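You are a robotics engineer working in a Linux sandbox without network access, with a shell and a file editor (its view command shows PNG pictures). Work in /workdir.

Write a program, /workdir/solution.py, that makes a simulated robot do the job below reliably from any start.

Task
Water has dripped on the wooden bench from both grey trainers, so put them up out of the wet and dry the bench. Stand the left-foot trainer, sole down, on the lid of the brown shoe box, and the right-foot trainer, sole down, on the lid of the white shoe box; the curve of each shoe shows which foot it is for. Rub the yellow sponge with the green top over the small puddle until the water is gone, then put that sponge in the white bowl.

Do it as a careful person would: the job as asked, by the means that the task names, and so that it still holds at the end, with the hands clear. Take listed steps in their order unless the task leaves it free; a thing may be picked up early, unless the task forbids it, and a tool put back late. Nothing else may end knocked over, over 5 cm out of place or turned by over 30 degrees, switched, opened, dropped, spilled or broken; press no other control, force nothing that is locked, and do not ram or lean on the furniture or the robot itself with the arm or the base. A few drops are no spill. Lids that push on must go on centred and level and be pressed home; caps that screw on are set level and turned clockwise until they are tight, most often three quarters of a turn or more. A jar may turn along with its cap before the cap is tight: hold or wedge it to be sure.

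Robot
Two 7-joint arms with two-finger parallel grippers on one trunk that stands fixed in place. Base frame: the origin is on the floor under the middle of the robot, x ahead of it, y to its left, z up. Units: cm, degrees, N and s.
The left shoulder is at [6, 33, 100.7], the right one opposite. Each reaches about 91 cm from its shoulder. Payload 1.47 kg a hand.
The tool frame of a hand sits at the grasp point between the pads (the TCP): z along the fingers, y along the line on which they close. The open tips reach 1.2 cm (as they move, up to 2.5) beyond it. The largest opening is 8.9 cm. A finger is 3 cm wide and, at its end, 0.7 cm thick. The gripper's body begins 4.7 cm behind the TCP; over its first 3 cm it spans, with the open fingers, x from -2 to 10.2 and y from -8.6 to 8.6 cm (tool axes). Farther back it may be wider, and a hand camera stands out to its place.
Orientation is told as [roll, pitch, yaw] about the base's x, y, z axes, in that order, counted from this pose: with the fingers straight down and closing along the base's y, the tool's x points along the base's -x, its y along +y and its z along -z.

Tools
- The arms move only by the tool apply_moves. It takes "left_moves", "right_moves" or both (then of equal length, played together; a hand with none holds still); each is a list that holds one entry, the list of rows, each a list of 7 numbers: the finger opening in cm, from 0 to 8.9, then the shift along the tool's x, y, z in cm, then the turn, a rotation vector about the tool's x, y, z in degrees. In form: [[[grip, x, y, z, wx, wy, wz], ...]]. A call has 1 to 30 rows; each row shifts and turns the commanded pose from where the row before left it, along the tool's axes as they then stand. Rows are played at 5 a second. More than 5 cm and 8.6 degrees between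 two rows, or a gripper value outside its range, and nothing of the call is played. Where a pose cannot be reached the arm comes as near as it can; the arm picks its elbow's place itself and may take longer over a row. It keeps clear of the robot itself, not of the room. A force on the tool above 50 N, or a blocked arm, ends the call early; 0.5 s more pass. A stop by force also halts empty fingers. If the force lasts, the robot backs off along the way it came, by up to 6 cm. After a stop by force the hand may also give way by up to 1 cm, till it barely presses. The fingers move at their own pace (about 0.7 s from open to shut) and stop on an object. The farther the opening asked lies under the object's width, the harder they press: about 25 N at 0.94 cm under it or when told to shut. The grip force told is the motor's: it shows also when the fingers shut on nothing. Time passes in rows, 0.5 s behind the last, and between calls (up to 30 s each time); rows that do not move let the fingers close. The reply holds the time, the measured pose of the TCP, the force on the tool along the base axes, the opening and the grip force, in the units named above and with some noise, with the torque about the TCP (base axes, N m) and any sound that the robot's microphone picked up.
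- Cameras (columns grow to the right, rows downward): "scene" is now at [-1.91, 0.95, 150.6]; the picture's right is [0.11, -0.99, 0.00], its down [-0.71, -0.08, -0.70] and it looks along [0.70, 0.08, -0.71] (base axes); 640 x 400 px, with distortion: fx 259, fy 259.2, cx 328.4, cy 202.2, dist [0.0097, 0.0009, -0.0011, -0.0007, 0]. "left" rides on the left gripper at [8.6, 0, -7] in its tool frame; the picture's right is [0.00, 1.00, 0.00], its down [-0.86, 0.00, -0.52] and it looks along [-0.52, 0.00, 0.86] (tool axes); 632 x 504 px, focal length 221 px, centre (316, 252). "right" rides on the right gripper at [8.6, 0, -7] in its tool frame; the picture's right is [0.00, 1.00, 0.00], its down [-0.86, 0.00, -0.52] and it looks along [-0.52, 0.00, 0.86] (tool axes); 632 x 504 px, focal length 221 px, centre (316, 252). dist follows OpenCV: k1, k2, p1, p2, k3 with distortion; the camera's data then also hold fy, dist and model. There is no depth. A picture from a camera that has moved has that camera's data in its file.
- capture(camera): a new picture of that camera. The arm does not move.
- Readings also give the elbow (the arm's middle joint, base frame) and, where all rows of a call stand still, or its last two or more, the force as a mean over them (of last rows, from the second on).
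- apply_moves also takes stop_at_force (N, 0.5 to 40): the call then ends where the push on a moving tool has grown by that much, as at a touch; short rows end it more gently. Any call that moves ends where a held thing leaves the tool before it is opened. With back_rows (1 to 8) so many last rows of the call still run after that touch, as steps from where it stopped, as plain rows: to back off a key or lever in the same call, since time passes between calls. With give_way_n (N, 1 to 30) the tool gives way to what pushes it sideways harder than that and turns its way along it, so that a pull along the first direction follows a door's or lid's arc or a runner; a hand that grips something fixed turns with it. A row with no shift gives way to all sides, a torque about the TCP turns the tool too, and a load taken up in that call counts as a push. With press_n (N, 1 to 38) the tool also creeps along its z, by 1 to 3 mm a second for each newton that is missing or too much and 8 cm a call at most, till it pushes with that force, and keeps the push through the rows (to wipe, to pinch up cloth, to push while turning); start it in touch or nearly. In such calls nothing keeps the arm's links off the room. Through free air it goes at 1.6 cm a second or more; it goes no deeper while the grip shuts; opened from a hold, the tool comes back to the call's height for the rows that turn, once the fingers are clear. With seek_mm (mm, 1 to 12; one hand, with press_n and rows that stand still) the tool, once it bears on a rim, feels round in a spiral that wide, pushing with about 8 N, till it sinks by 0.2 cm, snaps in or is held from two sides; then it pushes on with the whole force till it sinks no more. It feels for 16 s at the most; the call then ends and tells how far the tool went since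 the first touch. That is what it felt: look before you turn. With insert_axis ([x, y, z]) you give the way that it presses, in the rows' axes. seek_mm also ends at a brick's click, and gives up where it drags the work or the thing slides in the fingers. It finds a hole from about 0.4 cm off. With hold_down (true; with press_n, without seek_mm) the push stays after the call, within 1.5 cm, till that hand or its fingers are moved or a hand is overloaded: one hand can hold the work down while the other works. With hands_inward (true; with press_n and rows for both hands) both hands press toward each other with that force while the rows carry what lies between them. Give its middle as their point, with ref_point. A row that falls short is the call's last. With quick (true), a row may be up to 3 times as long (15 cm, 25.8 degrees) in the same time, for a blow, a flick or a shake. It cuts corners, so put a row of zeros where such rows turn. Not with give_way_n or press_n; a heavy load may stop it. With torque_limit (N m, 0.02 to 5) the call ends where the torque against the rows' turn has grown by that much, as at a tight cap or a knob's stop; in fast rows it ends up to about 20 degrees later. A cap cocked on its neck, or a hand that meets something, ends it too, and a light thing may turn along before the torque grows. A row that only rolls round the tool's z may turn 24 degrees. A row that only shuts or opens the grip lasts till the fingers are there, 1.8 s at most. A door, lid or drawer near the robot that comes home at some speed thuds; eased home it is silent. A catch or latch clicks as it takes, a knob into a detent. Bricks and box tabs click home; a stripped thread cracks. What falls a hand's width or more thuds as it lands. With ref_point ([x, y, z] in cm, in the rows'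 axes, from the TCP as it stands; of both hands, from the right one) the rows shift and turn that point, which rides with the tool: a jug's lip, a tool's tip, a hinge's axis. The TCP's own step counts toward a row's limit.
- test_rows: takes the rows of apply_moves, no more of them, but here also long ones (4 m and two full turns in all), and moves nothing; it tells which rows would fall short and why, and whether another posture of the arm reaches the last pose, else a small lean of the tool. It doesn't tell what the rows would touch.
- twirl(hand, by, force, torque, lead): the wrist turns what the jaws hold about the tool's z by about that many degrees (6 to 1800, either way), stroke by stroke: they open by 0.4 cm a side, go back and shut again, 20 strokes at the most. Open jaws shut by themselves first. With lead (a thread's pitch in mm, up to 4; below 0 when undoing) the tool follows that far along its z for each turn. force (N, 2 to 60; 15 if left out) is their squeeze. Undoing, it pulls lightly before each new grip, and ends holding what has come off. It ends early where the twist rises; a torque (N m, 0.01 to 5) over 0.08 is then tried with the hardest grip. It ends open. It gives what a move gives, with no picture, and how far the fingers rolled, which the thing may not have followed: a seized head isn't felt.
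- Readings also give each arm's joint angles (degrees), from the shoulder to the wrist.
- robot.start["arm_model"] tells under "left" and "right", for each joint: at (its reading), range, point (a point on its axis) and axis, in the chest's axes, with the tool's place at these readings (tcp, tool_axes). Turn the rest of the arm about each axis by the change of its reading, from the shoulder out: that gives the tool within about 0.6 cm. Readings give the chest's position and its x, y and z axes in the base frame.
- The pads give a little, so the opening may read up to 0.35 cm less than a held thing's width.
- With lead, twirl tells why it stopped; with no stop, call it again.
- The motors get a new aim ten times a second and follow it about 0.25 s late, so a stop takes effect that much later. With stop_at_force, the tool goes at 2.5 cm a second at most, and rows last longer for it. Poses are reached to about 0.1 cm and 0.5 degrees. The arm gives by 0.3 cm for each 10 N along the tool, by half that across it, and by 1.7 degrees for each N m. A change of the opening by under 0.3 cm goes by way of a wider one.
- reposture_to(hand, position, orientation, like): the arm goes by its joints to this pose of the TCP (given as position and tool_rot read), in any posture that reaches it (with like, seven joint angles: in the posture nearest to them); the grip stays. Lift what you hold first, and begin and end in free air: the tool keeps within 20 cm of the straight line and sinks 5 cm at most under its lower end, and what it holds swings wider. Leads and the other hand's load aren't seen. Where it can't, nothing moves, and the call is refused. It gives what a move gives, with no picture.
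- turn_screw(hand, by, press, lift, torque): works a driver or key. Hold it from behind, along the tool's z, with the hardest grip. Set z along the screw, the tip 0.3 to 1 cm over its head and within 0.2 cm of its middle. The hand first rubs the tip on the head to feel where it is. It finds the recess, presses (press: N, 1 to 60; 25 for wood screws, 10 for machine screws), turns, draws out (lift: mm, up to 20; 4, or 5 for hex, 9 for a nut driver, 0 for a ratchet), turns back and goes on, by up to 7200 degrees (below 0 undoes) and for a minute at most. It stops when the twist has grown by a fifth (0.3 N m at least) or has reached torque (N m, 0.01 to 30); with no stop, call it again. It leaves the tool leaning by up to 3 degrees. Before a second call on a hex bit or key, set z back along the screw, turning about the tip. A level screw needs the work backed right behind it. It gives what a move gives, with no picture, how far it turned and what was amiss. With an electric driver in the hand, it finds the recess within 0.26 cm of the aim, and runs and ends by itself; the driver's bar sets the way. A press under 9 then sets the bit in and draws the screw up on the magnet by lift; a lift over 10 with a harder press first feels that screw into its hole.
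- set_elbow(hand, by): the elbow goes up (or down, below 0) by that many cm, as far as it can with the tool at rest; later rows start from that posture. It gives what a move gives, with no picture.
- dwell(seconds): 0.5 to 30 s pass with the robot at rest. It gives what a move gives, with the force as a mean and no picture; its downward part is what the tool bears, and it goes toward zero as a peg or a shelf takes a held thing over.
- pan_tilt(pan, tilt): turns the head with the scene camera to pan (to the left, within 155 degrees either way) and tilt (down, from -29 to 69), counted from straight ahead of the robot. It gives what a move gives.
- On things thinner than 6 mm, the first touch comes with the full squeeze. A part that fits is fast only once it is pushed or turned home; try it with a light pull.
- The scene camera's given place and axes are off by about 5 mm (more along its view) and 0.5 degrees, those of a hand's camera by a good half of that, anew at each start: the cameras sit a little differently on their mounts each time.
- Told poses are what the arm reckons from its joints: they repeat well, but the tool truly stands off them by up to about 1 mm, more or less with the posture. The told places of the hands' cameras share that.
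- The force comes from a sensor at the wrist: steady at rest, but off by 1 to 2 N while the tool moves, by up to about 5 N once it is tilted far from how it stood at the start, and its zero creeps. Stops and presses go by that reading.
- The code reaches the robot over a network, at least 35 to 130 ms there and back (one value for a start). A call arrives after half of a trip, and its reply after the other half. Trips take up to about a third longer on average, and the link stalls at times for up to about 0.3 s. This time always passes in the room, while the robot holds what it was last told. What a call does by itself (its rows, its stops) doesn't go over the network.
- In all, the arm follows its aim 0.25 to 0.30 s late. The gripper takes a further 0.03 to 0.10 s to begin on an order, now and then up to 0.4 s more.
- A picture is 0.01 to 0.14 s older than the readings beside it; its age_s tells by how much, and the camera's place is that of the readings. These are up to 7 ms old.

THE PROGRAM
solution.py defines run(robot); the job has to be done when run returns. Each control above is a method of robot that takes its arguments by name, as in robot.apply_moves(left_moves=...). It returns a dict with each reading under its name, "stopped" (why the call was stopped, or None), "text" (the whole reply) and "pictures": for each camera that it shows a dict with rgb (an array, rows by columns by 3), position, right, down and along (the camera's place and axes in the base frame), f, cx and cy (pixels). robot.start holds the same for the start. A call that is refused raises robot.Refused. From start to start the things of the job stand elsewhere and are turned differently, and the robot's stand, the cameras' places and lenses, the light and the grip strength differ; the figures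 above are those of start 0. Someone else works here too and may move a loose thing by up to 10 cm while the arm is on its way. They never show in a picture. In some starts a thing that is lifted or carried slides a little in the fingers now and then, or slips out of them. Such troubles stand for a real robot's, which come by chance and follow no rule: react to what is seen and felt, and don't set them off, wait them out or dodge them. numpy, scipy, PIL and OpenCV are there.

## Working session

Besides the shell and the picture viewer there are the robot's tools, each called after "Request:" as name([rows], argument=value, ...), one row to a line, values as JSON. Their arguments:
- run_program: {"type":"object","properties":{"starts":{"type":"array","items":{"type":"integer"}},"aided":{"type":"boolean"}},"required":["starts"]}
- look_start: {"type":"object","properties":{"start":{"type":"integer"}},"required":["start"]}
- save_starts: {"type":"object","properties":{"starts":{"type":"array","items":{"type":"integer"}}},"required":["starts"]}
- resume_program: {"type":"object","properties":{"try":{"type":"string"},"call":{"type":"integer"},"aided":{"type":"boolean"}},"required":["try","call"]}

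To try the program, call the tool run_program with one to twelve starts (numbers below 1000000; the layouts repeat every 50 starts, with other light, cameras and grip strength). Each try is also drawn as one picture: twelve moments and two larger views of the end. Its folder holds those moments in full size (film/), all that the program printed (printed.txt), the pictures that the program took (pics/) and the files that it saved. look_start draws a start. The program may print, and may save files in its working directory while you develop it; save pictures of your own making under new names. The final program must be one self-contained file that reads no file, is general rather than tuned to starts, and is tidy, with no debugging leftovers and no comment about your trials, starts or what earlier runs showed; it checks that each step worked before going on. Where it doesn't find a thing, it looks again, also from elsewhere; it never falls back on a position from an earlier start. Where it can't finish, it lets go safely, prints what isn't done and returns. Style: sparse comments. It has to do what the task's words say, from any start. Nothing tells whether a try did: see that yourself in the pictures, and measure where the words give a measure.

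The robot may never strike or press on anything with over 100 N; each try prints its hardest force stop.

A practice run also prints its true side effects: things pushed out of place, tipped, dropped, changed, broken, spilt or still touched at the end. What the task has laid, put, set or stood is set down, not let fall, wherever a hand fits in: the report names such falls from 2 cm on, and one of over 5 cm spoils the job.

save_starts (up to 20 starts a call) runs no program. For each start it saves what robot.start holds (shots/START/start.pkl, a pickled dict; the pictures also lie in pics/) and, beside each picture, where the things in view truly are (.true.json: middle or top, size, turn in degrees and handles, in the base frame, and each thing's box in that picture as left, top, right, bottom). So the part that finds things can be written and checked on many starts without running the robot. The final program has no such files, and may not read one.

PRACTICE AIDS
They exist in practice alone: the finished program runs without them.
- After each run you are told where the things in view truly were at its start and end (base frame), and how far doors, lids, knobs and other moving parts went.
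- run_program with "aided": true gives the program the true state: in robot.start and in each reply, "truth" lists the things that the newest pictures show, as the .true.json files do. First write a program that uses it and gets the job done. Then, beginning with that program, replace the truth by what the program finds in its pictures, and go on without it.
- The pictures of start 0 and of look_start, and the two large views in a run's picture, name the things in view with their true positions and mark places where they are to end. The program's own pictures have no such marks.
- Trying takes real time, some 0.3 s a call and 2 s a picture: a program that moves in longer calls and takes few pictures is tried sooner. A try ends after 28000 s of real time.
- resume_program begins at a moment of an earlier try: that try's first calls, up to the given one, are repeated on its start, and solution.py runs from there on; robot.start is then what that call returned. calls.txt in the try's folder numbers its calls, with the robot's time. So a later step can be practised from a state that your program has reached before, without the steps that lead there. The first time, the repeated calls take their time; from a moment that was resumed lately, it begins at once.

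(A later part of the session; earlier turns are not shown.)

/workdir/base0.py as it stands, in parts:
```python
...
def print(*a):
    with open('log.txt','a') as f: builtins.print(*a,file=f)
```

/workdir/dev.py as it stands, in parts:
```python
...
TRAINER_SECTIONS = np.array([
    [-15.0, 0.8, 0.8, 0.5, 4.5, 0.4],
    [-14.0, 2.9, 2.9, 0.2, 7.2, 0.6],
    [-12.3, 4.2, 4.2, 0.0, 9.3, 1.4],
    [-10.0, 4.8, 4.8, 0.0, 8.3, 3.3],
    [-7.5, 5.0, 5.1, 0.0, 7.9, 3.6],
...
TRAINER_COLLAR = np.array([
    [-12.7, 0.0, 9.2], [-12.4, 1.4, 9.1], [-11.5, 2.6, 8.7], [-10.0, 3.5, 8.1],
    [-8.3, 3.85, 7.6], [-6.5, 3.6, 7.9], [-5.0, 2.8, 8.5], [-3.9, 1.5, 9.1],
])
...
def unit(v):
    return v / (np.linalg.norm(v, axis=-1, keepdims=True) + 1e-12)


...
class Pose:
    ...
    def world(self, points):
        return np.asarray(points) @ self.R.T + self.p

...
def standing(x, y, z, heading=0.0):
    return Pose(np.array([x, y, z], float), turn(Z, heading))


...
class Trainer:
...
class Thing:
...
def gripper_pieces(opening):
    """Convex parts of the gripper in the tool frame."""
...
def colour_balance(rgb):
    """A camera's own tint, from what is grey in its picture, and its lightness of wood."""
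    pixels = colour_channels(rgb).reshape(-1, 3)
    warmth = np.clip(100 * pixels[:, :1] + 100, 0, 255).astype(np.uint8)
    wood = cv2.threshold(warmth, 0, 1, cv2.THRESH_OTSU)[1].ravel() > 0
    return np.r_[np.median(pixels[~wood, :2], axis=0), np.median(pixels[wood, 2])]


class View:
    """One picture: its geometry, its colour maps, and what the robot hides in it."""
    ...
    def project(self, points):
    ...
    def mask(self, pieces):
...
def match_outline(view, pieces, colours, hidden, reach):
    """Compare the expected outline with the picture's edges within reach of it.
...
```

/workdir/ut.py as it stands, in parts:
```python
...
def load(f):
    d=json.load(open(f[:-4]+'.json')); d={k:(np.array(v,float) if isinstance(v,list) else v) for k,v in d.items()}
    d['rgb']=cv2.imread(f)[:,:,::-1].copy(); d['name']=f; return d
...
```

```bash
cd /workdir && cat src/b_see.py && cat t_search.py && cat ut.py
```

```text
# ---------------------------------------------------------------- seeing

def colour_channels(rgb):
    """Log ratios: warmth (wood against grey), redness beyond that of wood, and lightness."""
    r, g, b = np.log(cv2.GaussianBlur(rgb.astype(np.float32), (0, 0), 0.8) + 6).transpose(2, 0, 1)
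    return np.dstack([r - b, r - g - 0.43 * (r - b), (r + g + b) / 3])


def colour_balance(rgb):
    """A camera's own tint, from what is grey in its picture, and its lightness of wood."""
    pixels = colour_channels(rgb).reshape(-1, 3)
    warmth = np.clip(100 * pixels[:, :1] + 100, 0, 255).astype(np.uint8)
    wood = cv2.threshold(warmth, 0, 1, cv2.THRESH_OTSU)[1].ravel() > 0
    return np.r_[np.median(pixels[~wood, :2], axis=0), np.median(pixels[wood, 2])]


class View:
    """One picture: its geometry, its colour maps, and what the robot hides in it."""

    def __init__(self, picture, balance, blockers):
        self.eye = np.array(picture["position"], float)
        self.axes = np.array([picture[key] for key in ("right", "down", "along")], float)
        self.lens = np.array([[picture["f"], 0, picture["cx"] - 0.5],
                              [0, picture.get("fy", picture["f"]), picture["cy"] - 0.5],
                              [0, 0, 1]], float)
        self.dist = np.array(picture.get("dist", np.zeros(5)), float)
        warm, red, light = (colour_channels(picture["rgb"]) - balance).transpose(2, 0, 1)
        self.size = warm.shape
        sponge = ramp(red, -0.06, -0.16)
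        neutral = ramp(warm, 0.32, 0.12) * ramp(red, -0.2, -0.1)
        self.maps = {
            "warmth": warm,
            "wood": ramp(warm, 0.3, 0.4) * (1 - sponge),
            "brown": ramp(cv2.GaussianBlur(red, (0, 0), 0.8), 0.025, 0.055) * ramp(warm, 0.1, 0.2),
            "neutral": neutral,
            "grey": neutral * ramp(light, 0.7, 0.3),
            "pale": neutral * ramp(light, 0.0, 0.35),
            "white": neutral * ramp(light, 0.3, 0.7),
            "dark": ramp(light, 0.2, -0.4),
            "sponge": sponge * ramp(light, -1.3, -1.0),
            "green": ramp(red, -0.15, -0.3) * ramp(warm, 0.35, 0.15),
            "yellow": sponge * ramp(warm, 0.3, 0.5),
        }
        self.hidden = cv2.dilate(self.mask(blockers), np.ones((9, 9), np.uint8))

    def project(self, points):
        q = (points - self.eye) @ self.axes.T
        x, y = (q[..., i] / np.maximum(q[..., 2], 0.1) for i in (0, 1))
        k1, k2, p1, p2, k3 = self.dist
        r2 = np.minimum(x * x + y * y, 4.0)
        gain = 1 + r2 * (k1 + r2 * (k2 + r2 * k3)) + 2 * np.clip(p1 * y + p2 * x, -0.1, 0.1)
        bent = np.stack([x * gain + p2 * r2, y * gain + p1 * r2], axis=-1)
        return np.clip(bent * self.lens.diagonal()[:2] + self.lens[:2, 2], -8000, 8000)

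    def rays(self, pixels):
        flat = cv2.undistortPoints(np.ascontiguousarray(pixels)[:, None], self.lens, self.dist)
        return unit(np.column_stack([flat[:, 0], np.ones(len(flat))]) @ self.axes)

    def mask(self, pieces):
        mask = np.zeros(self.size, np.uint8)
        for piece in pieces:
            ahead = piece[(piece - self.eye) @ self.axes[2] > 0.5]
            if len(ahead) > 2:
                hull = cv2.convexHull(np.round(16 * self.project(ahead)).astype(np.int32))
                cv2.fillConvexPoly(mask, hull, 1, shift=4)
        return mask

    def read(self, image, grid, beyond=0.0):
        """The values of an image at a 2-D array of points in the room."""
        return cv2.remap(image.astype(np.float32, copy=False),
                         self.project(grid).astype(np.float32), None, cv2.INTER_LINEAR,
                         borderValue=beyond)

    def hidden_from(self, thing, others):
        def distance(other):
            return np.linalg.norm(other.middle - self.eye)

        def in_front(other):
            rise = other.pose.p[2] - thing.pose.p[2]
            return rise > 0 if abs(rise) > 8 else distance(other) < distance(thing)

        return self.hidden | self.mask([p for o in others if in_front(o) for p in o.pieces()])


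def match_outline(view, pieces, colours, hidden, reach):
    """Compare the expected outline with the picture's edges within reach of it.

    Gives the visible outline points, their outward normals, the offsets of the edges
    (nan where there is none), the share of the outline in sight and how well it is filled.
    """
    mask = view.mask(pieces)
    contours = cv2.findContours(mask, cv2.RETR_EXTERNAL, cv2.CHAIN_APPROX_NONE)[0]
    inside = mask > hidden
    if inside.sum() < 20:
        return None
    contour = max(contours, key=len)[:, 0].astype(float)
    pixels, tangents = (ndimage.gaussian_filter1d(contour, sigma, 0, order, mode="wrap")
                        [::1 + len(contour) // 160] for sigma, order in ((1, 0), (3, 1)))
    cloud = np.vstack(pieces)
    nearest = cKDTree(view.project(cloud)).query(pixels)[1]
    depth = np.linalg.norm(cloud[nearest] - view.eye, axis=1)
    rays = view.rays(pixels)
    points = view.eye + rays * depth[:, None]
    normals = unit(np.cross(rays, view.rays(pixels + tangents)))

    step = max(0.08, 0.6 * np.median(depth) / view.lens[0, 0])
    span, window = int(reach / step) + 1, max(4, int(0.4 * reach / step))
    offsets = (np.arange(-span - window, span + window) + 0.5) * step
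    lines = points[:, None] + normals[:, None] * offsets[:, None]
    covered = view.read(hidden, lines, 1.0) > 0
    visible = ~covered[:, span:span + 2 * window].any(axis=1)
    if visible.sum() < 8:
        return None
    kernel = np.r_[np.linspace(0.5, 1.5, window), -np.linspace(1.5, 0.5, window)] / window
    profiles = np.where(covered, np.nan, [view.read(view.maps[c], lines) for c in colours])
    windows = np.lib.stride_tricks.sliding_window_view(profiles, 2 * window, axis=2)
    strength = np.nan_to_num(windows @ kernel).max(axis=0)
    places = np.arange(-span, span + 1) * step
    best = np.argmax(strength - 0.2 * (places / reach) ** 2, axis=1)
    found = np.where(strength[np.arange(len(best)), best] > 0.3, places[best], np.nan)
    fill = view.maps[colours[0]][inside].mean()
    return points[visible], normals[visible], found[visible], visible.mean(), fill


FLAT, FREE = [0, 1, 5], [0, 1, 2, 3, 4, 5]


def fit(thing, views, others=(), reaches=(3.0, 2.0, 1.3, 0.9, 0.9), freedom=FLAT):
    """Move the thing until its outlines lie on those in the views, and score the result."""
    hidden = [view.hidden_from(thing, others) for view in views]
    for reach in reaches:
        slopes, offsets, scores, seen = [], [], [], []
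        for view, cover in zip(views, hidden):
            grain = 0.25 + np.linalg.norm(thing.middle - view.eye) / 150
            for index, (pieces, colours) in enumerate(thing.shape.outlines):
                match = match_outline(view, [thing.pose.world(p) for p in pieces], colours,
                                      cover, max(reach, 2 * grain))
                if match:
                    points, normals, found, share, fill = match
                    good = np.isfinite(found)
                    lever = np.cross(points - thing.middle, normals) / 10
                    slopes.append(np.hstack([normals, lever])[good] / grain)
                    offsets.append(found[good] / grain)
                    agreement = np.sum(1 / (1 + offsets[-1] ** 2)) / len(found)
                    scores.append(agreement * ramp(fill, 0.3, 0.75))
                    seen.append(share * (index == 0))
        if sum(map(len, offsets)) < 10:
            return replace(thing, score=0.0, seen=max(seen, default=0.0))
        slope, offset = np.vstack(slopes)[:, freedom], np.concatenate(offsets)
        step = np.zeros(6)
        for scale in (2 * reach, reach, 0.7 * reach):
            weighted = slope.T / (1 + ((offset - slope @ step[freedom]) / scale) ** 2)
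            step[freedom] = np.linalg.solve(weighted @ slope + 2 * np.eye(len(freedom)),
                                            weighted @ offset)
        spin = Rotation.from_rotvec(step[3:] / 10).as_matrix()
        pose = Pose(thing.middle + step[:3] - spin @ thing.middle, spin) @ thing.pose
        thing = Thing(thing.shape, pose, np.prod(scores) ** (1 / len(scores)), max(seen))
    return thing


def plane(xs, ys, z):
    return np.stack(np.broadcast_arrays(xs[:, None], ys[None, :], z), axis=-1)


def guesses(shape, view, level, count):
    """Poses where the shape's footprint best matches its colour, projected onto a level."""
    cell = 0.5 if shape.size[0] < 12 else 1.0
    xs, ys = np.arange(0, 125, cell), np.arange(-100, 100, cell)
    colour = view.maps[shape.outlines[0][1][0]] * (1 - view.hidden)
    filled = np.min([view.read(colour, plane(xs, ys, level + h)) for h in shape.levels], axis=0)
    half = int((np.hypot(*shape.size[:2]) / 2) / cell) + 4
    headings = np.arange(0, 180, 15)
    answers = []
    for heading in headings:
        corners = standing(0, 0, 0, heading).world(np.vstack(shape.pieces))[:, 1::-1]
        inner = np.zeros((2 * half + 1,) * 2, np.float32)
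        hull = cv2.convexHull(np.round(corners / cell + half).astype(np.int32))
        cv2.fillConvexPoly(inner, hull, 1)
        ring = cv2.dilate(inner, np.ones((7, 7))) - inner
        answers.append(cv2.filter2D(filled, -1, inner / inner.sum() - ring / ring.sum()))
    best, which = np.max(answers, axis=0), np.argmax(answers, axis=0)
    peaks = np.argwhere((best == ndimage.maximum_filter(best, half)) & (best > 0.2))
    peaks = sorted(map(tuple, peaks), key=lambda peak: -best[peak])[:count]
    return [standing(xs[i], ys[j], level, headings[which[i, j]]) for i, j in peaks]


def green_and_yellow(thing, view):
    inside = view.mask(thing.pieces()) > view.hidden
    return inside.any() and min(view.maps[c][inside].mean() for c in ("green", "yellow")) > 0.04


def search(name, view, others=(), level=BENCH):
    """All that looks like the named thing standing on a level, best first."""
    found = []
    for shape in SHAPES[name]:
        trainer = isinstance(shape, Trainer)
        for pose in guesses(shape, view, level, 6 if trainer else 3):
            for flip in (0, 180) if trainer else (0,):
                thing = Thing(shape, pose @ standing(0, 0, 0, flip))
                thing = fit(thing, [view], others, (3.5, 2.5))
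                if thing.score > 0.15:
                    found.append(fit(thing, [view], others, (2.0, 1.3, 0.9, 0.9)))
    if name == "sponge":
        found = [thing for thing in found if green_and_yellow(thing, view)]
    return sorted((t for t in found if t.seen > 0.5), key=lambda thing: -thing.score)


import dev,ut,glob,time,sys,numpy as np
from dev import *
def tposes(i):
    T=ut.truth(i); f=lambda t,a:standing(*t['centre'][:2],78,t['yaw']+a)
    return {'left trainer':f(T['shoes'][0],90),'right trainer':f(T['shoes'][1],90),'brown box':f(T['lids'][0],0),'white box':f(T['lids'][1],0),'bowl':f(T['bowl'],0),'sponge':f(T['sponge'],0)}
def view(f,bl=()):
    c=ut.load(f); import re
    return View(c,colour_balance(ut.load(re.sub(r'/\d+_(\w+).png',r'/000_\1.png',f))['rgb']),list(bl))
if __name__=='__main__':
  for i,f in ((18,'runs/003_start18/pics/107_scene.png'),(13,'shots/13/pics/000_scene.png'),(12,'shots/12/pics/000_scene.png')):
    v=view(f); T=tposes(i)
    for n in SHAPES:
        t0=time.time(); r=search(n,v)
        print(i,n,'%.1fs'%(time.time()-t0),[(np.round(t.pose.p[:2]-T[n].p[:2],1).tolist(),round(wrap(t.pose.heading-T[n].heading)),round(float(t.score),2)) for t in r[:4]])
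import cv2,json,glob,numpy as np
from scipy.spatial.transform import Rotation as Rot
def load(f):
    d=json.load(open(f[:-4]+'.json')); d={k:(np.array(v,float) if isinstance(v,list) else v) for k,v in d.items()}
    d['rgb']=cv2.imread(f)[:,:,::-1].copy(); d['name']=f; return d
def proj(c,P):
    q=(np.asarray(P,float)-c['position'])@np.array([c['right'],c['down'],c['along']]).T
    z=np.maximum(q[...,2],1e-3); x=q[...,0]/z; y=q[...,1]/z
    if 'dist' in c:
        k1,k2,p1,p2,k3=c['dist']; r=np.minimum(x*x+y*y,4); g=1+r*(k1+r*(k2+r*k3))
        x,y=x*g+2*p1*x*y+p2*(r+2*x*x),y*g+p1*(r+2*y*y)+2*p2*x*y
    return np.stack([c['cx']+c['f']*x,c['cy']+c.get('fy',c['f'])*y],-1)-0.5
def rz(d): return Rot.from_euler('z',d,degrees=True).as_matrix()
def warm(rgb,s=0.7):
    L=np.log(cv2.GaussianBlur(rgb.astype(np.float32),(0,0),s)+6); return L[...,0]-L[...,2]
def ortho(c,ctr,half,z=78,st=0.1):
    X,Y=np.meshgrid(np.arange(half[0],-half[0],-st)+ctr[0],np.arange(half[1],-half[1],-st)+ctr[1],indexing='ij')
    u=proj(c,np.stack([X,Y,X*0+z],-1)).astype(np.float32); return cv2.remap(c['rgb'],u[...,0],u[...,1],cv2.INTER_LINEAR)
def truth(i):
    T={}
    for f in glob.glob(f'shots/{i}/pics/*.true.json'):
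        for t in json.load(open(f))['things']: T[(t['name'],t['centre'][1])]=t
    g=lambda n:[T[k] for k in sorted(T,reverse=True) if k[0]==n]
    sp=g('sponge')[0]; k=np.array(sp['corners'])[:,:2]; e=max((k[1]-k[0],k[2]-k[1]),key=np.linalg.norm); sp['yaw']=np.degrees(np.arctan2(e[1],e[0]))
    return dict(shoes=g('trainer'),lids=g('box lid'),sponge=sp,bowl=g('serving bowl')[0])
```

```bash
cd /workdir && cat base0.py && cat armov.py && cat ba.py && cat mont.py lst.py; nproc; free -g
```

```text
import numpy as np, cv2, pickle, json
from scipy.spatial.transform import Rotation as Rot
DOWN = np.diag([-1.0, 1.0, -1.0])
def unit(v):
    v=np.asarray(v,float); return v/np.linalg.norm(v)
def rot(axis,deg): return Rot.from_rotvec(unit(axis)*np.radians(deg)).as_matrix()
def rz(d): return rot([0,0,1],d)
def from_rpy(r): return Rot.from_euler('xyz',r,degrees=True).as_matrix()@DOWN
def to_rpy(R): return Rot.from_matrix(R@DOWN).as_euler('xyz',degrees=True).tolist()
CAMP=np.array([8.6,0,-7.]); CAMR=np.array([[0,1,0],[-.856,0,-.517],[-.517,0,.856]]).T
def cam_pose(eye,target,down):
    a=unit(np.array(target,float)-eye); d=np.array(down,float); d=unit(d-a*(d@a)); r=np.cross(d,a)
    R=np.array([r,d,a]).T@CAMR.T
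    R=Rot.from_matrix(R).as_matrix()
    return np.array(eye)-R@CAMP,R
class Arm:
    def __init__(s,ctx,name): s.c=ctx; s.n=name; s.grip=8.9
    @property
    def p(s): return np.array(s.c.last[s.n+'_position'],float)
    @property
    def R(s): return from_rpy(s.c.last[s.n+'_tool_rot'])
    def g(s,k): return s.c.last[s.n+'_'+k]
    def rows(s,p,R,step=4.0,turn=8.0,p0=None,R0=None):
        p0=s.p if p0 is None else p0; R0=s.R if R0 is None else R0
        w=Rot.from_matrix(R0.T@R).as_rotvec(degrees=True); d=np.array(p)-p0
        n=int(max(1,np.ceil(np.linalg.norm(d)/step),np.ceil(np.linalg.norm(w)/turn)))
        out=[]
        for i in range(n):
            Ri=R0@Rot.from_rotvec(w*i/n,degrees=True).as_matrix()
            out.append([s.grip]+(Ri.T@d/n).tolist()+(w/n).tolist())
        return out
    def play(s,rows,**k):
        for i in range(0,len(rows),30):
            r=s.c.call('apply_moves',**{s.n+'_moves':[rows[i:i+30]]},**k)
            if r['stopped']: print('  stopped:',r['stopped']); break
        return r
    def go(s,p,R=None,step=4.0,turn=8.0,**k):
        return s.play(s.rows(p,s.R if R is None else R,step,turn),**k)
    def setgrip(s,g,n=1):
        s.grip=g; return s.play([[g,0,0,0,0,0,0]]*n)
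    def jump(s,p,R,like=None):
        k={} if like is None else {'like':list(map(float,like))}
        return s.c.call('reposture_to',hand=s.n,position=list(map(float,p)),orientation=to_rpy(R),**k)
    def show(s,t=''):
        print(t,s.n,'t',s.c.last['time_s'],'p',s.g('position'),'r',s.g('tool_rot'),'F',s.g('ft_force'),'M',s.g('moment'),'o',s.g('opening'),s.g('finger_force'),'q',s.g('joint angles'))
class Ctx:
    def __init__(s,robot):
        s.r=robot; s.last=dict(robot.start); s.L=Arm(s,'left'); s.R=Arm(s,'right')
    def call(s,name,**k):
        r=getattr(s.r,name)(**k); s.last.update(r); return r
    def pic(s,c): return s.call('capture',camera=c)['pictures'][c]
    def truth(s,name): return [t for t in s.last.get('truth',[]) if t['name']==name]
import builtins
def print(*a):
    with open('log.txt','a') as f: builtins.print(*a,file=f)
from ut import *
import pickle
def fk(m,q):
    R=np.eye(3); t=np.zeros(3); P=[];A=[]
    for a,p,d in zip(np.array(m['axis']),np.array(m['point']),np.array(q)-m['at']):
        P.append(R@p+t); A.append(R@a); r=Rot.from_rotvec(a*d,degrees=True).as_matrix(); t=t+R@(p-r@p); R=R@r
    return np.array(P)+[0,0,100.7],np.array(A)
if __name__=='__main__':
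    o=[]
    for i in (7,16):
        s=pickle.load(open(f'shots/{i}/start.pkl','rb')); c=s['pictures']['scene']
        for n in('left','right'):
            P,A=fk(s['arm_model'][n],s[n+'_joint angles']); W=P[5]; f=A[4]*np.sign(A[4]@(W-P[3])); sd=np.cross(f,[0,0,1]); sd/=np.linalg.norm(sd)
            a,b=np.meshgrid(np.arange(-15,15,.1),np.arange(15,-40,-.1))
            u=proj(c,W+a[...,None]*sd+b[...,None]*f).astype(np.float32)
            im=np.clip(cv2.remap(c['rgb'],u[...,0],u[...,1],1)[...,::-1]*1.4,0,255).astype(np.uint8).copy(); im[::50,::5]=(0,0,255); im[::5,::50]=(0,0,255); cv2.circle(im,(150,150),4,(0,255,0),-1); o.append(im)
            v=c['position']-W; print(np.round([v@sd,v@f,v[2]]))
    cv2.imwrite('v/a.png',np.hstack(o))
from ut import *
from scipy.optimize import least_squares
import itertools,pickle
def corr(c,x):
    A=np.array([c['right'],c['down'],c['along']]).T; B=A@Rot.from_rotvec(x[3:6],degrees=True).as_matrix()
    d=dict(c); d.update(position=c['position']+A@x[:3],right=B[:,0],down=B[:,1],along=B[:,2]); return d
def rays(c,u):
    q=np.c_[(u[:,0]+.5-c['cx'])/c['f'],(u[:,1]+.5-c['cy'])/c['f'],np.ones(len(u))]
    d=q@np.array([c['right'],c['down'],c['along']]); return d/np.linalg.norm(d,axis=1)[:,None]
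def calib(files):
    cams=[load(f) for f in files]; sift=cv2.SIFT_create(contrastThreshold=0.015)
    m=np.zeros((504,632),np.uint8); m[:280]=255
    ks=[sift.detectAndCompute(cv2.cvtColor(c['rgb'],cv2.COLOR_RGB2GRAY),m) for c in cams]
    pairs=[]
    for i,j in itertools.combinations(range(len(cams)),2):
        mm=[a for a,b in cv2.BFMatcher().knnMatch(ks[i][1],ks[j][1],k=2) if a.distance<0.72*b.distance]
        if len(mm)>5: pairs.append((i,j,np.array([ks[i][0][a.queryIdx].pt for a in mm]),np.array([ks[j][0][a.trainIdx].pt for a in mm])))
    def res(x):
        cs=[corr(c,x) for c in cams]; o=[]
        for i,j,a,b in pairs:
            ra,rb=rays(cs[i],a),rays(cs[j],b); t=cs[j]['position']-cs[i]['position']
            n=np.cross(ra,t); n/=np.linalg.norm(n,axis=1)[:,None]; o.append((n*rb).sum(1)*221)
        return np.concatenate(o)
    x=np.zeros(6)
    for fs in (3,1,0.5): x=least_squares(res,x,loss='cauchy',f_scale=fs).x
    r=res(x); print(np.round(x,2),len(r),np.median(abs(res(x*0))),np.median(abs(r)))
    return [corr(c,x) for c in cams]
if __name__=='__main__':
    pickle.dump({s:calib(sorted(glob.glob(f'runs/003_start18/pics/*_{s}.png'))) for s in('left','right')},open('cams18.pkl','wb'))
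import cv2,numpy as np,sys,os
out,cols,w=sys.argv[1],int(sys.argv[2]),int(sys.argv[3])
ims=[]
for f in sys.argv[4:]:
    im=cv2.imread(f); im=cv2.resize(im,(w,int(im.shape[0]*w/im.shape[1])),interpolation=cv2.INTER_AREA if w<im.shape[1] else cv2.INTER_CUBIC)
    cv2.putText(im,os.path.basename(f)[:-4],(3,14),0,0.45,(0,255,0),1); ims.append(im)
h=max(i.shape[0] for i in ims)
ims=[np.pad(i,((0,h-i.shape[0]),(0,0),(0,0))) for i in ims]
while len(ims)%cols: ims.append(ims[0]*0)
cv2.imwrite(out,np.vstack([np.hstack(ims[k:k+cols]) for k in range(0,len(ims),cols)]))
import json,pickle,glob,sys
for i in map(int,sys.argv[1:]):
    s=pickle.load(open(f'shots/{i}/start.pkl','rb'))
    seen={}
    for f in glob.glob(f'shots/{i}/pics/*.true.json'):
        for t in json.load(open(f))['things']:
            t.pop('box',None)
            n=t['name']
            if n=='shoelace': continue
            k=f"{n[:7]} {t.get('centre')} {t.get('yaw','')}"
            seen[k]=t
    print(i,round(s['pictures']['scene']['f']),round(s['pictures']['left']['f']),' | '.join(sorted(seen)).replace(', ',','))
2
               total        used        free      shared  buff/cache   available
Mem:               3           0           3           0           0           3
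Swap:              0           0           0
```

```bash
cd /workdir && ls runs runs/003_start18/pics | head -150 | tr '\n' ' '; cat solution.py | sed -n 45,200p; python3 mont.py v/a.png 5 380 $(ls runs/003_start18/pics/*_left.png)
```

```text
runs: 002_start10 003_start18 004_start2 005_start10 006_start10 006_start3 006_start7 007_start11 007_start3 007_start7 008_start0 008_start18 009_start0 009_start13  runs/003_start18/pics: 000_left.json 000_left.png 000_right.json 000_right.png 000_scene.json 000_scene.png 006_left.json 006_left.png 010_left.json 010_left.png 013_left.json 013_left.png 016_left.json 016_left.png 020_left.json 020_left.png 023_left.json 023_left.png 026_left.json 026_left.png 030_left.json 030_left.png 033_left.json 033_left.png 037_left.json 037_left.png 042_left.json 042_left.png 046_left.json 046_left.png 049_left.json 049_left.png 052_left.json 052_left.png 059_right.json 059_right.png 062_right.json 062_right.png 065_right.json 065_right.png 069_right.json 069_right.png 072_right.json 072_right.png 075_right.json 075_right.png 079_right.json 079_right.png 082_right.json 082_right.png 085_right.json 085_right.png 093_right.json 093_right.png 096_right.json 096_right.png 099_right.json 099_right.png 103_right.json 103_right.png 107_scene.json 107_scene.png         print(t,s.n,'t',s.c.last['time_s'],'p',s.g('position'),'r',s.g('tool_rot'),'F',s.g('ft_force'),'M',s.g('moment'),'o',s.g('opening'),s.g('finger_force'),'q',s.g('joint angles'))
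class Ctx:
    def __init__(s,robot):
        s.r=robot; s.last=dict(robot.start); s.L=Arm(s,'left'); s.R=Arm(s,'right')
    def call(s,name,**k):
        r=getattr(s.r,name)(**k); s.last.update(r); return r
    def pic(s,c): return s.call('capture',camera=c)['pictures'][c]
    def truth(s,name): return [t for t in s.last.get('truth',[]) if t['name']==name]
import builtins
def print(*a):
    with open('log.txt','a') as f: builtins.print(*a,file=f)
def lean(h,t): return rz(h)@rot([0,1,0],-t)@rz(180)@DOWN
def run(robot):
    c=Ctx(robot); L,R=c.L,c.R
    sp=c.truth('sponge')[0]; bowl=np.array(c.truth('serving bowl')[0]['centre'])
    L.go([35,35,118],rz(150)@DOWN); R.go([35,-35,118],rz(-150)@DOWN)
    def ts(t):
        arm.show(t); c.pic(arm.n); print(c.truth('sponge')); return c.truth('sponge')[0]
    arm=R if sp['centre'][1]<0 else L; m=1 if arm is L else -1
    g=np.array([*sp['centre'][:2],81.2]); G=lean(0,20); tip=G[:,2]*2.5-G[:,0]*1.5-[1.2,0,0]
    arm.grip=2; arm.go(g-tip+[0,0,14],G); arm.go(g-tip+[0,0,2.5],G); arm.go(g-tip+[0,0,-1.5],G,step=.4,stop_at_force=3); ts('press')
    arm.go(arm.p+[-5.5,0,0],G,step=.8); ts('dragged'); arm.go(arm.p+[0,0,12],G); sp=ts('up')
    k=np.array(sp['corners'])[:,:2]; e=max((k[1]-k[0],k[2]-k[1]),key=np.linalg.norm); a=np.degrees(np.arctan2(e[1],e[0])); a=(a+90+30*m)%180-90-30*m
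    g=np.array([*sp['centre'][:2],81.5]); G=lean(a,33); g[:2]-=G[:2,2]*1.3
    arm.grip=7.6; arm.go(g+[0,0,12],G); arm.go(g+[0,0,4],G); arm.go(g,G,stop_at_force=4)
    arm.setgrip(4.6); ts('shut'); arm.go(g+[0,0,16],G)
    az=np.degrees(np.arctan2(bowl[1]-33*m,bowl[0]-6)); G=lean(az,33)
    arm.go([bowl[0]-20,bowl[1],97],G); 
    b=np.array([*bowl[:2],83.]); b[:2]-=G[:2,2]*2
    arm.go(b+[0,0,9],G); arm.go(b+[0,0,3],G); arm.go(b+[0,0,-1],G,step=.4,stop_at_force=2); ts('in')
    arm.setgrip(7); ts('open'); arm.go(arm.p+[-3,0,10],G); ts('out')
    arm.go([45,35*m,115],lean(-40*m,20))
    L.go([45,12,118],lean(-90,85)); L.show()
    pickle.dump((c.pic('scene'),L.p,L.R,L.g('joint angles')),open('w.pkl','wb'))
```

View /workdir/v/a.png

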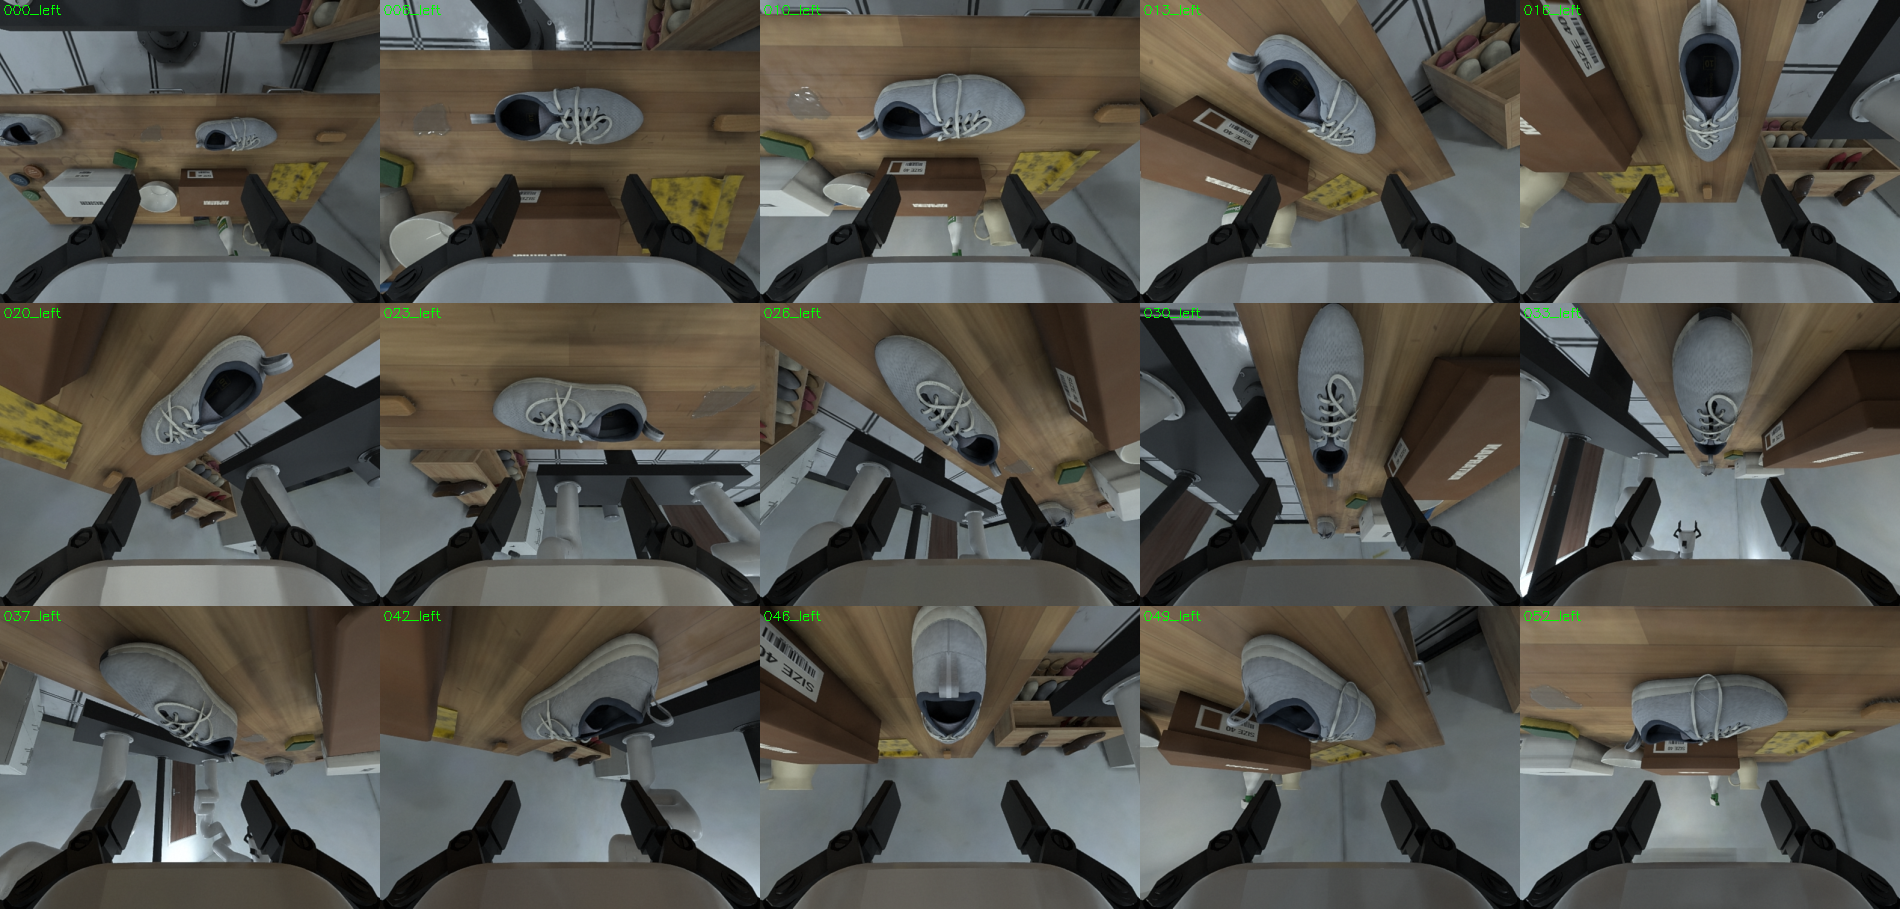

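View /workdir/start0/pics/000_scene.png

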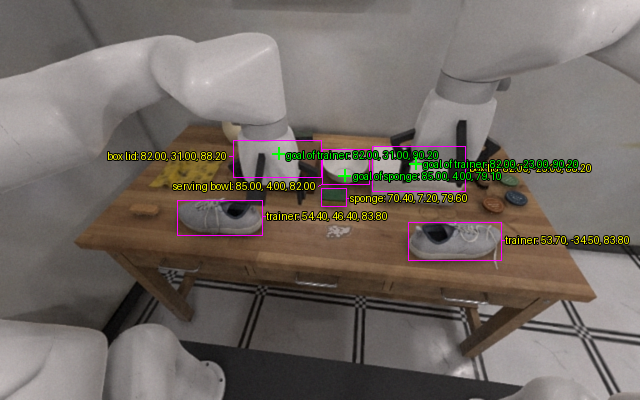

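```bash
cd /workdir && cat > fitshoe.py <<'EOF'
import dev,ut,pickle,numpy as np,cv2
from dev import *
cams=pickle.load(open('cams18.pkl','rb'))
CAMP=np.array([8.6,0,-7.]); CAMR=np.array([[0,1,0],[-.856,0,-.517],[-.517,0,.856]]).T
def handview(c,bal,opening=8.9):
    R=np.array([c['right'],c['down'],c['along']]).T@CAMR.T; P=Pose(c['position']-R@CAMP,R)
    return View(c,bal,[P.world(p) for p in gripper_pieces(opening)])
if __name__=='__main__':
  V={s:[handview(c,colour_balance(cams[s][0]['rgb'])) for c in cams[s][1:]] for s in cams}
  for s in V:
    for v in V[s]: v.maps={k:v.maps[k].astype(np.float32) for k in('neutral','grey','dark')}
  S0=dev.TRAINER_SECTIONS.copy(); C0=dev.TRAINER_COLLAR.copy()
  x0=np.r_[S0.ravel(),C0.ravel(),48.9,32.1,90,46.9,-50.2,-86]
  sig=np.r_[np.tile([0.03]+[1.0]*(S0.shape[1]-1),len(S0)),np.tile([0.5]*C0.shape[1],len(C0)),.02,.02,.05,.02,.02,.05]
  sig[0]=sig[S0.size-S0.shape[1]]=1
  def build(x):
    dev.TRAINER_SECTIONS=x[:S0.size].reshape(S0.shape); dev.TRAINER_COLLAR=x[S0.size:-6].reshape(C0.shape)
    return {s:Thing(Trainer(s),standing(q[0],q[1],78,q[2])) for s,q in (('left',x[-6:-3]),('right',x[-3:]))}
  def clouds(x): return {(s,k):t.pose.world(np.vstack(o[0])) for s,t in build(x).items() for k,o in enumerate(t.shape.outlines)}
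  x=x0.copy()
  for it,reach in enumerate((1.3,1.0,1.0,.8,.8,.6,.6,.6)):
    c0=clouds(x); J={k:[] for k in c0}
    for i in range(len(x)):
        c=clouds(x+np.eye(len(x))[i]*1e-3)
        for k in c: J[k].append((c[k]-c0[k])/1e-3)
    J={k:np.stack(v,-1) for k,v in J.items()}
    T=build(x); A=[];b=[]
    for s in V:
        for v in V[s]:
            for k,(pieces,col) in enumerate(T[s].shape.outlines):
                m=match_outline(v,[T[s].pose.world(p) for p in pieces],col,v.hidden,reach)
                if not m: continue
                if k==1 and unit(v.eye-T[s].pose.world([-8,0,8]))[2]<0.8: continue
                P,N,f=m[:3]; g=np.isfinite(f); n=cKDTree(v.project(c0[s,k])).query(v.project(P[g]))[1]
                w=0.4+unit(v.eye-T[s].middle)[2]**4
                A.append(w*np.einsum('ni,nij->nj',N[g],J[s,k][n])); b.append(w*f[g])
    A=np.vstack(A); b=np.concatenate(b); w=1/(1+(b/.3)**2)
    D=np.diag(1.0/sig**2)
    x=x+np.linalg.solve((A.T*w)@A+D+2*np.eye(len(x)),(A.T*w)@b+D@(x0-x))
    print(it,len(b),np.median(abs(b)),np.mean(abs(b)),x[-6:].round(2))
  T=build(x); np.set_printoptions(suppress=True); print(repr(dev.TRAINER_SECTIONS.round(1))); print(repr(dev.TRAINER_COLLAR.round(1)))
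  o=[]
  for s in V:
    for j in (0,1,3,5,7,12):
        v=V[s][j]; im=cams[s][j+1]['rgb'][...,::-1].copy()
        for pieces,_ in T[s].shape.outlines:
            cv2.drawContours(im,cv2.findContours(v.mask([T[s].pose.world(p) for p in pieces]),0,1)[0],-1,(0,0,255),1)
        o.append(cv2.resize(im[:300,116:516],None,fx=1.2,fy=1.2))
  cv2.imwrite('v/a.png',np.vstack([np.hstack(o[i:i+4]) for i in (0,4,8)]))
EOF
time python3 fitshoe.py
```

```text
0 4756 0.14661259156248488 0.2316288104439663 [ 48.91  32.1   90.01  46.91 -50.2  -86.01]
1 4646 0.07349058516139001 0.11882074482578227 [ 48.91  32.09  90.01  46.92 -50.21 -86.01]
2 4671 0.07335658457886841 0.10429879811112254 [ 48.91  32.09  90.01  46.92 -50.21 -86.01]
3 4649 0.07328884746533768 0.09484515020862956 [ 48.91  32.09  90.02  46.92 -50.21 -86.01]
4 4655 0.07335088482199725 0.09358427641275191 [ 48.91  32.09  90.02  46.92 -50.21 -86.01]
5 4589 0.07328860609037427 0.08567442030696532 [ 48.91  32.09  90.01  46.92 -50.21 -86.01]
6 4585 0.07328751474788216 0.08668579475732201 [ 48.91  32.09  90.01  46.92 -50.21 -86.01]
7 4586 0.07328798586368339 0.08661076772156301 [ 48.91  32.09  90.01  46.92 -50.21 -86.01]
array([[-15.1,   1.1,   1. ,   0.6,   4.4,   0.5],
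       [-14. ,   3.1,   3. ,   0.4,   7.2,   0.7],
       [-12.3,   4.3,   4.2,   0.2,   9.6,   1.5],
       [-10. ,   4.8,   4.8,   0.3,   8.4,   3.5],
       [ -7.5,   5. ,   5.1,   0.5,   8.1,   3.8],
       [ -5. ,   4.9,   5.3,   0.4,   8.8,   2.8],
       [ -2. ,   5.1,   5.7,   0.3,   9.6,   1.8],
       [  1.5,   5.6,   6.1,   0.4,   8.7,   2.3],
       [  5. ,   6.4,   6.2,   0.4,   7.7,   2.2],
       [  8.5,   6. ,   5.6,   0.8,   6.5,   2. ],
       [ 11.5,   5.1,   4.3,   1.4,   5.9,   1.5],
       [ 13.8,   3.7,   2.4,   2.2,   5.3,   1.1],
       [ 15.4,   1.4,   0.4,   3. ,   4.3,   0.3]])
array([[-13.1,   0. ,   9.2],
       [-12.2,   1.4,   9.3],
       [-11.7,   2.8,   8.7],
       [-10.1,   3.7,   7.9],
       [ -8.3,   4.1,   7.6],
       [ -6.5,   3.7,   7.9],
       [ -4.9,   2.9,   8.5],
       [ -3.4,   1.4,   9.3]])
real	0m4.942s
user	0m4.824s
sys	0m1.088s
```

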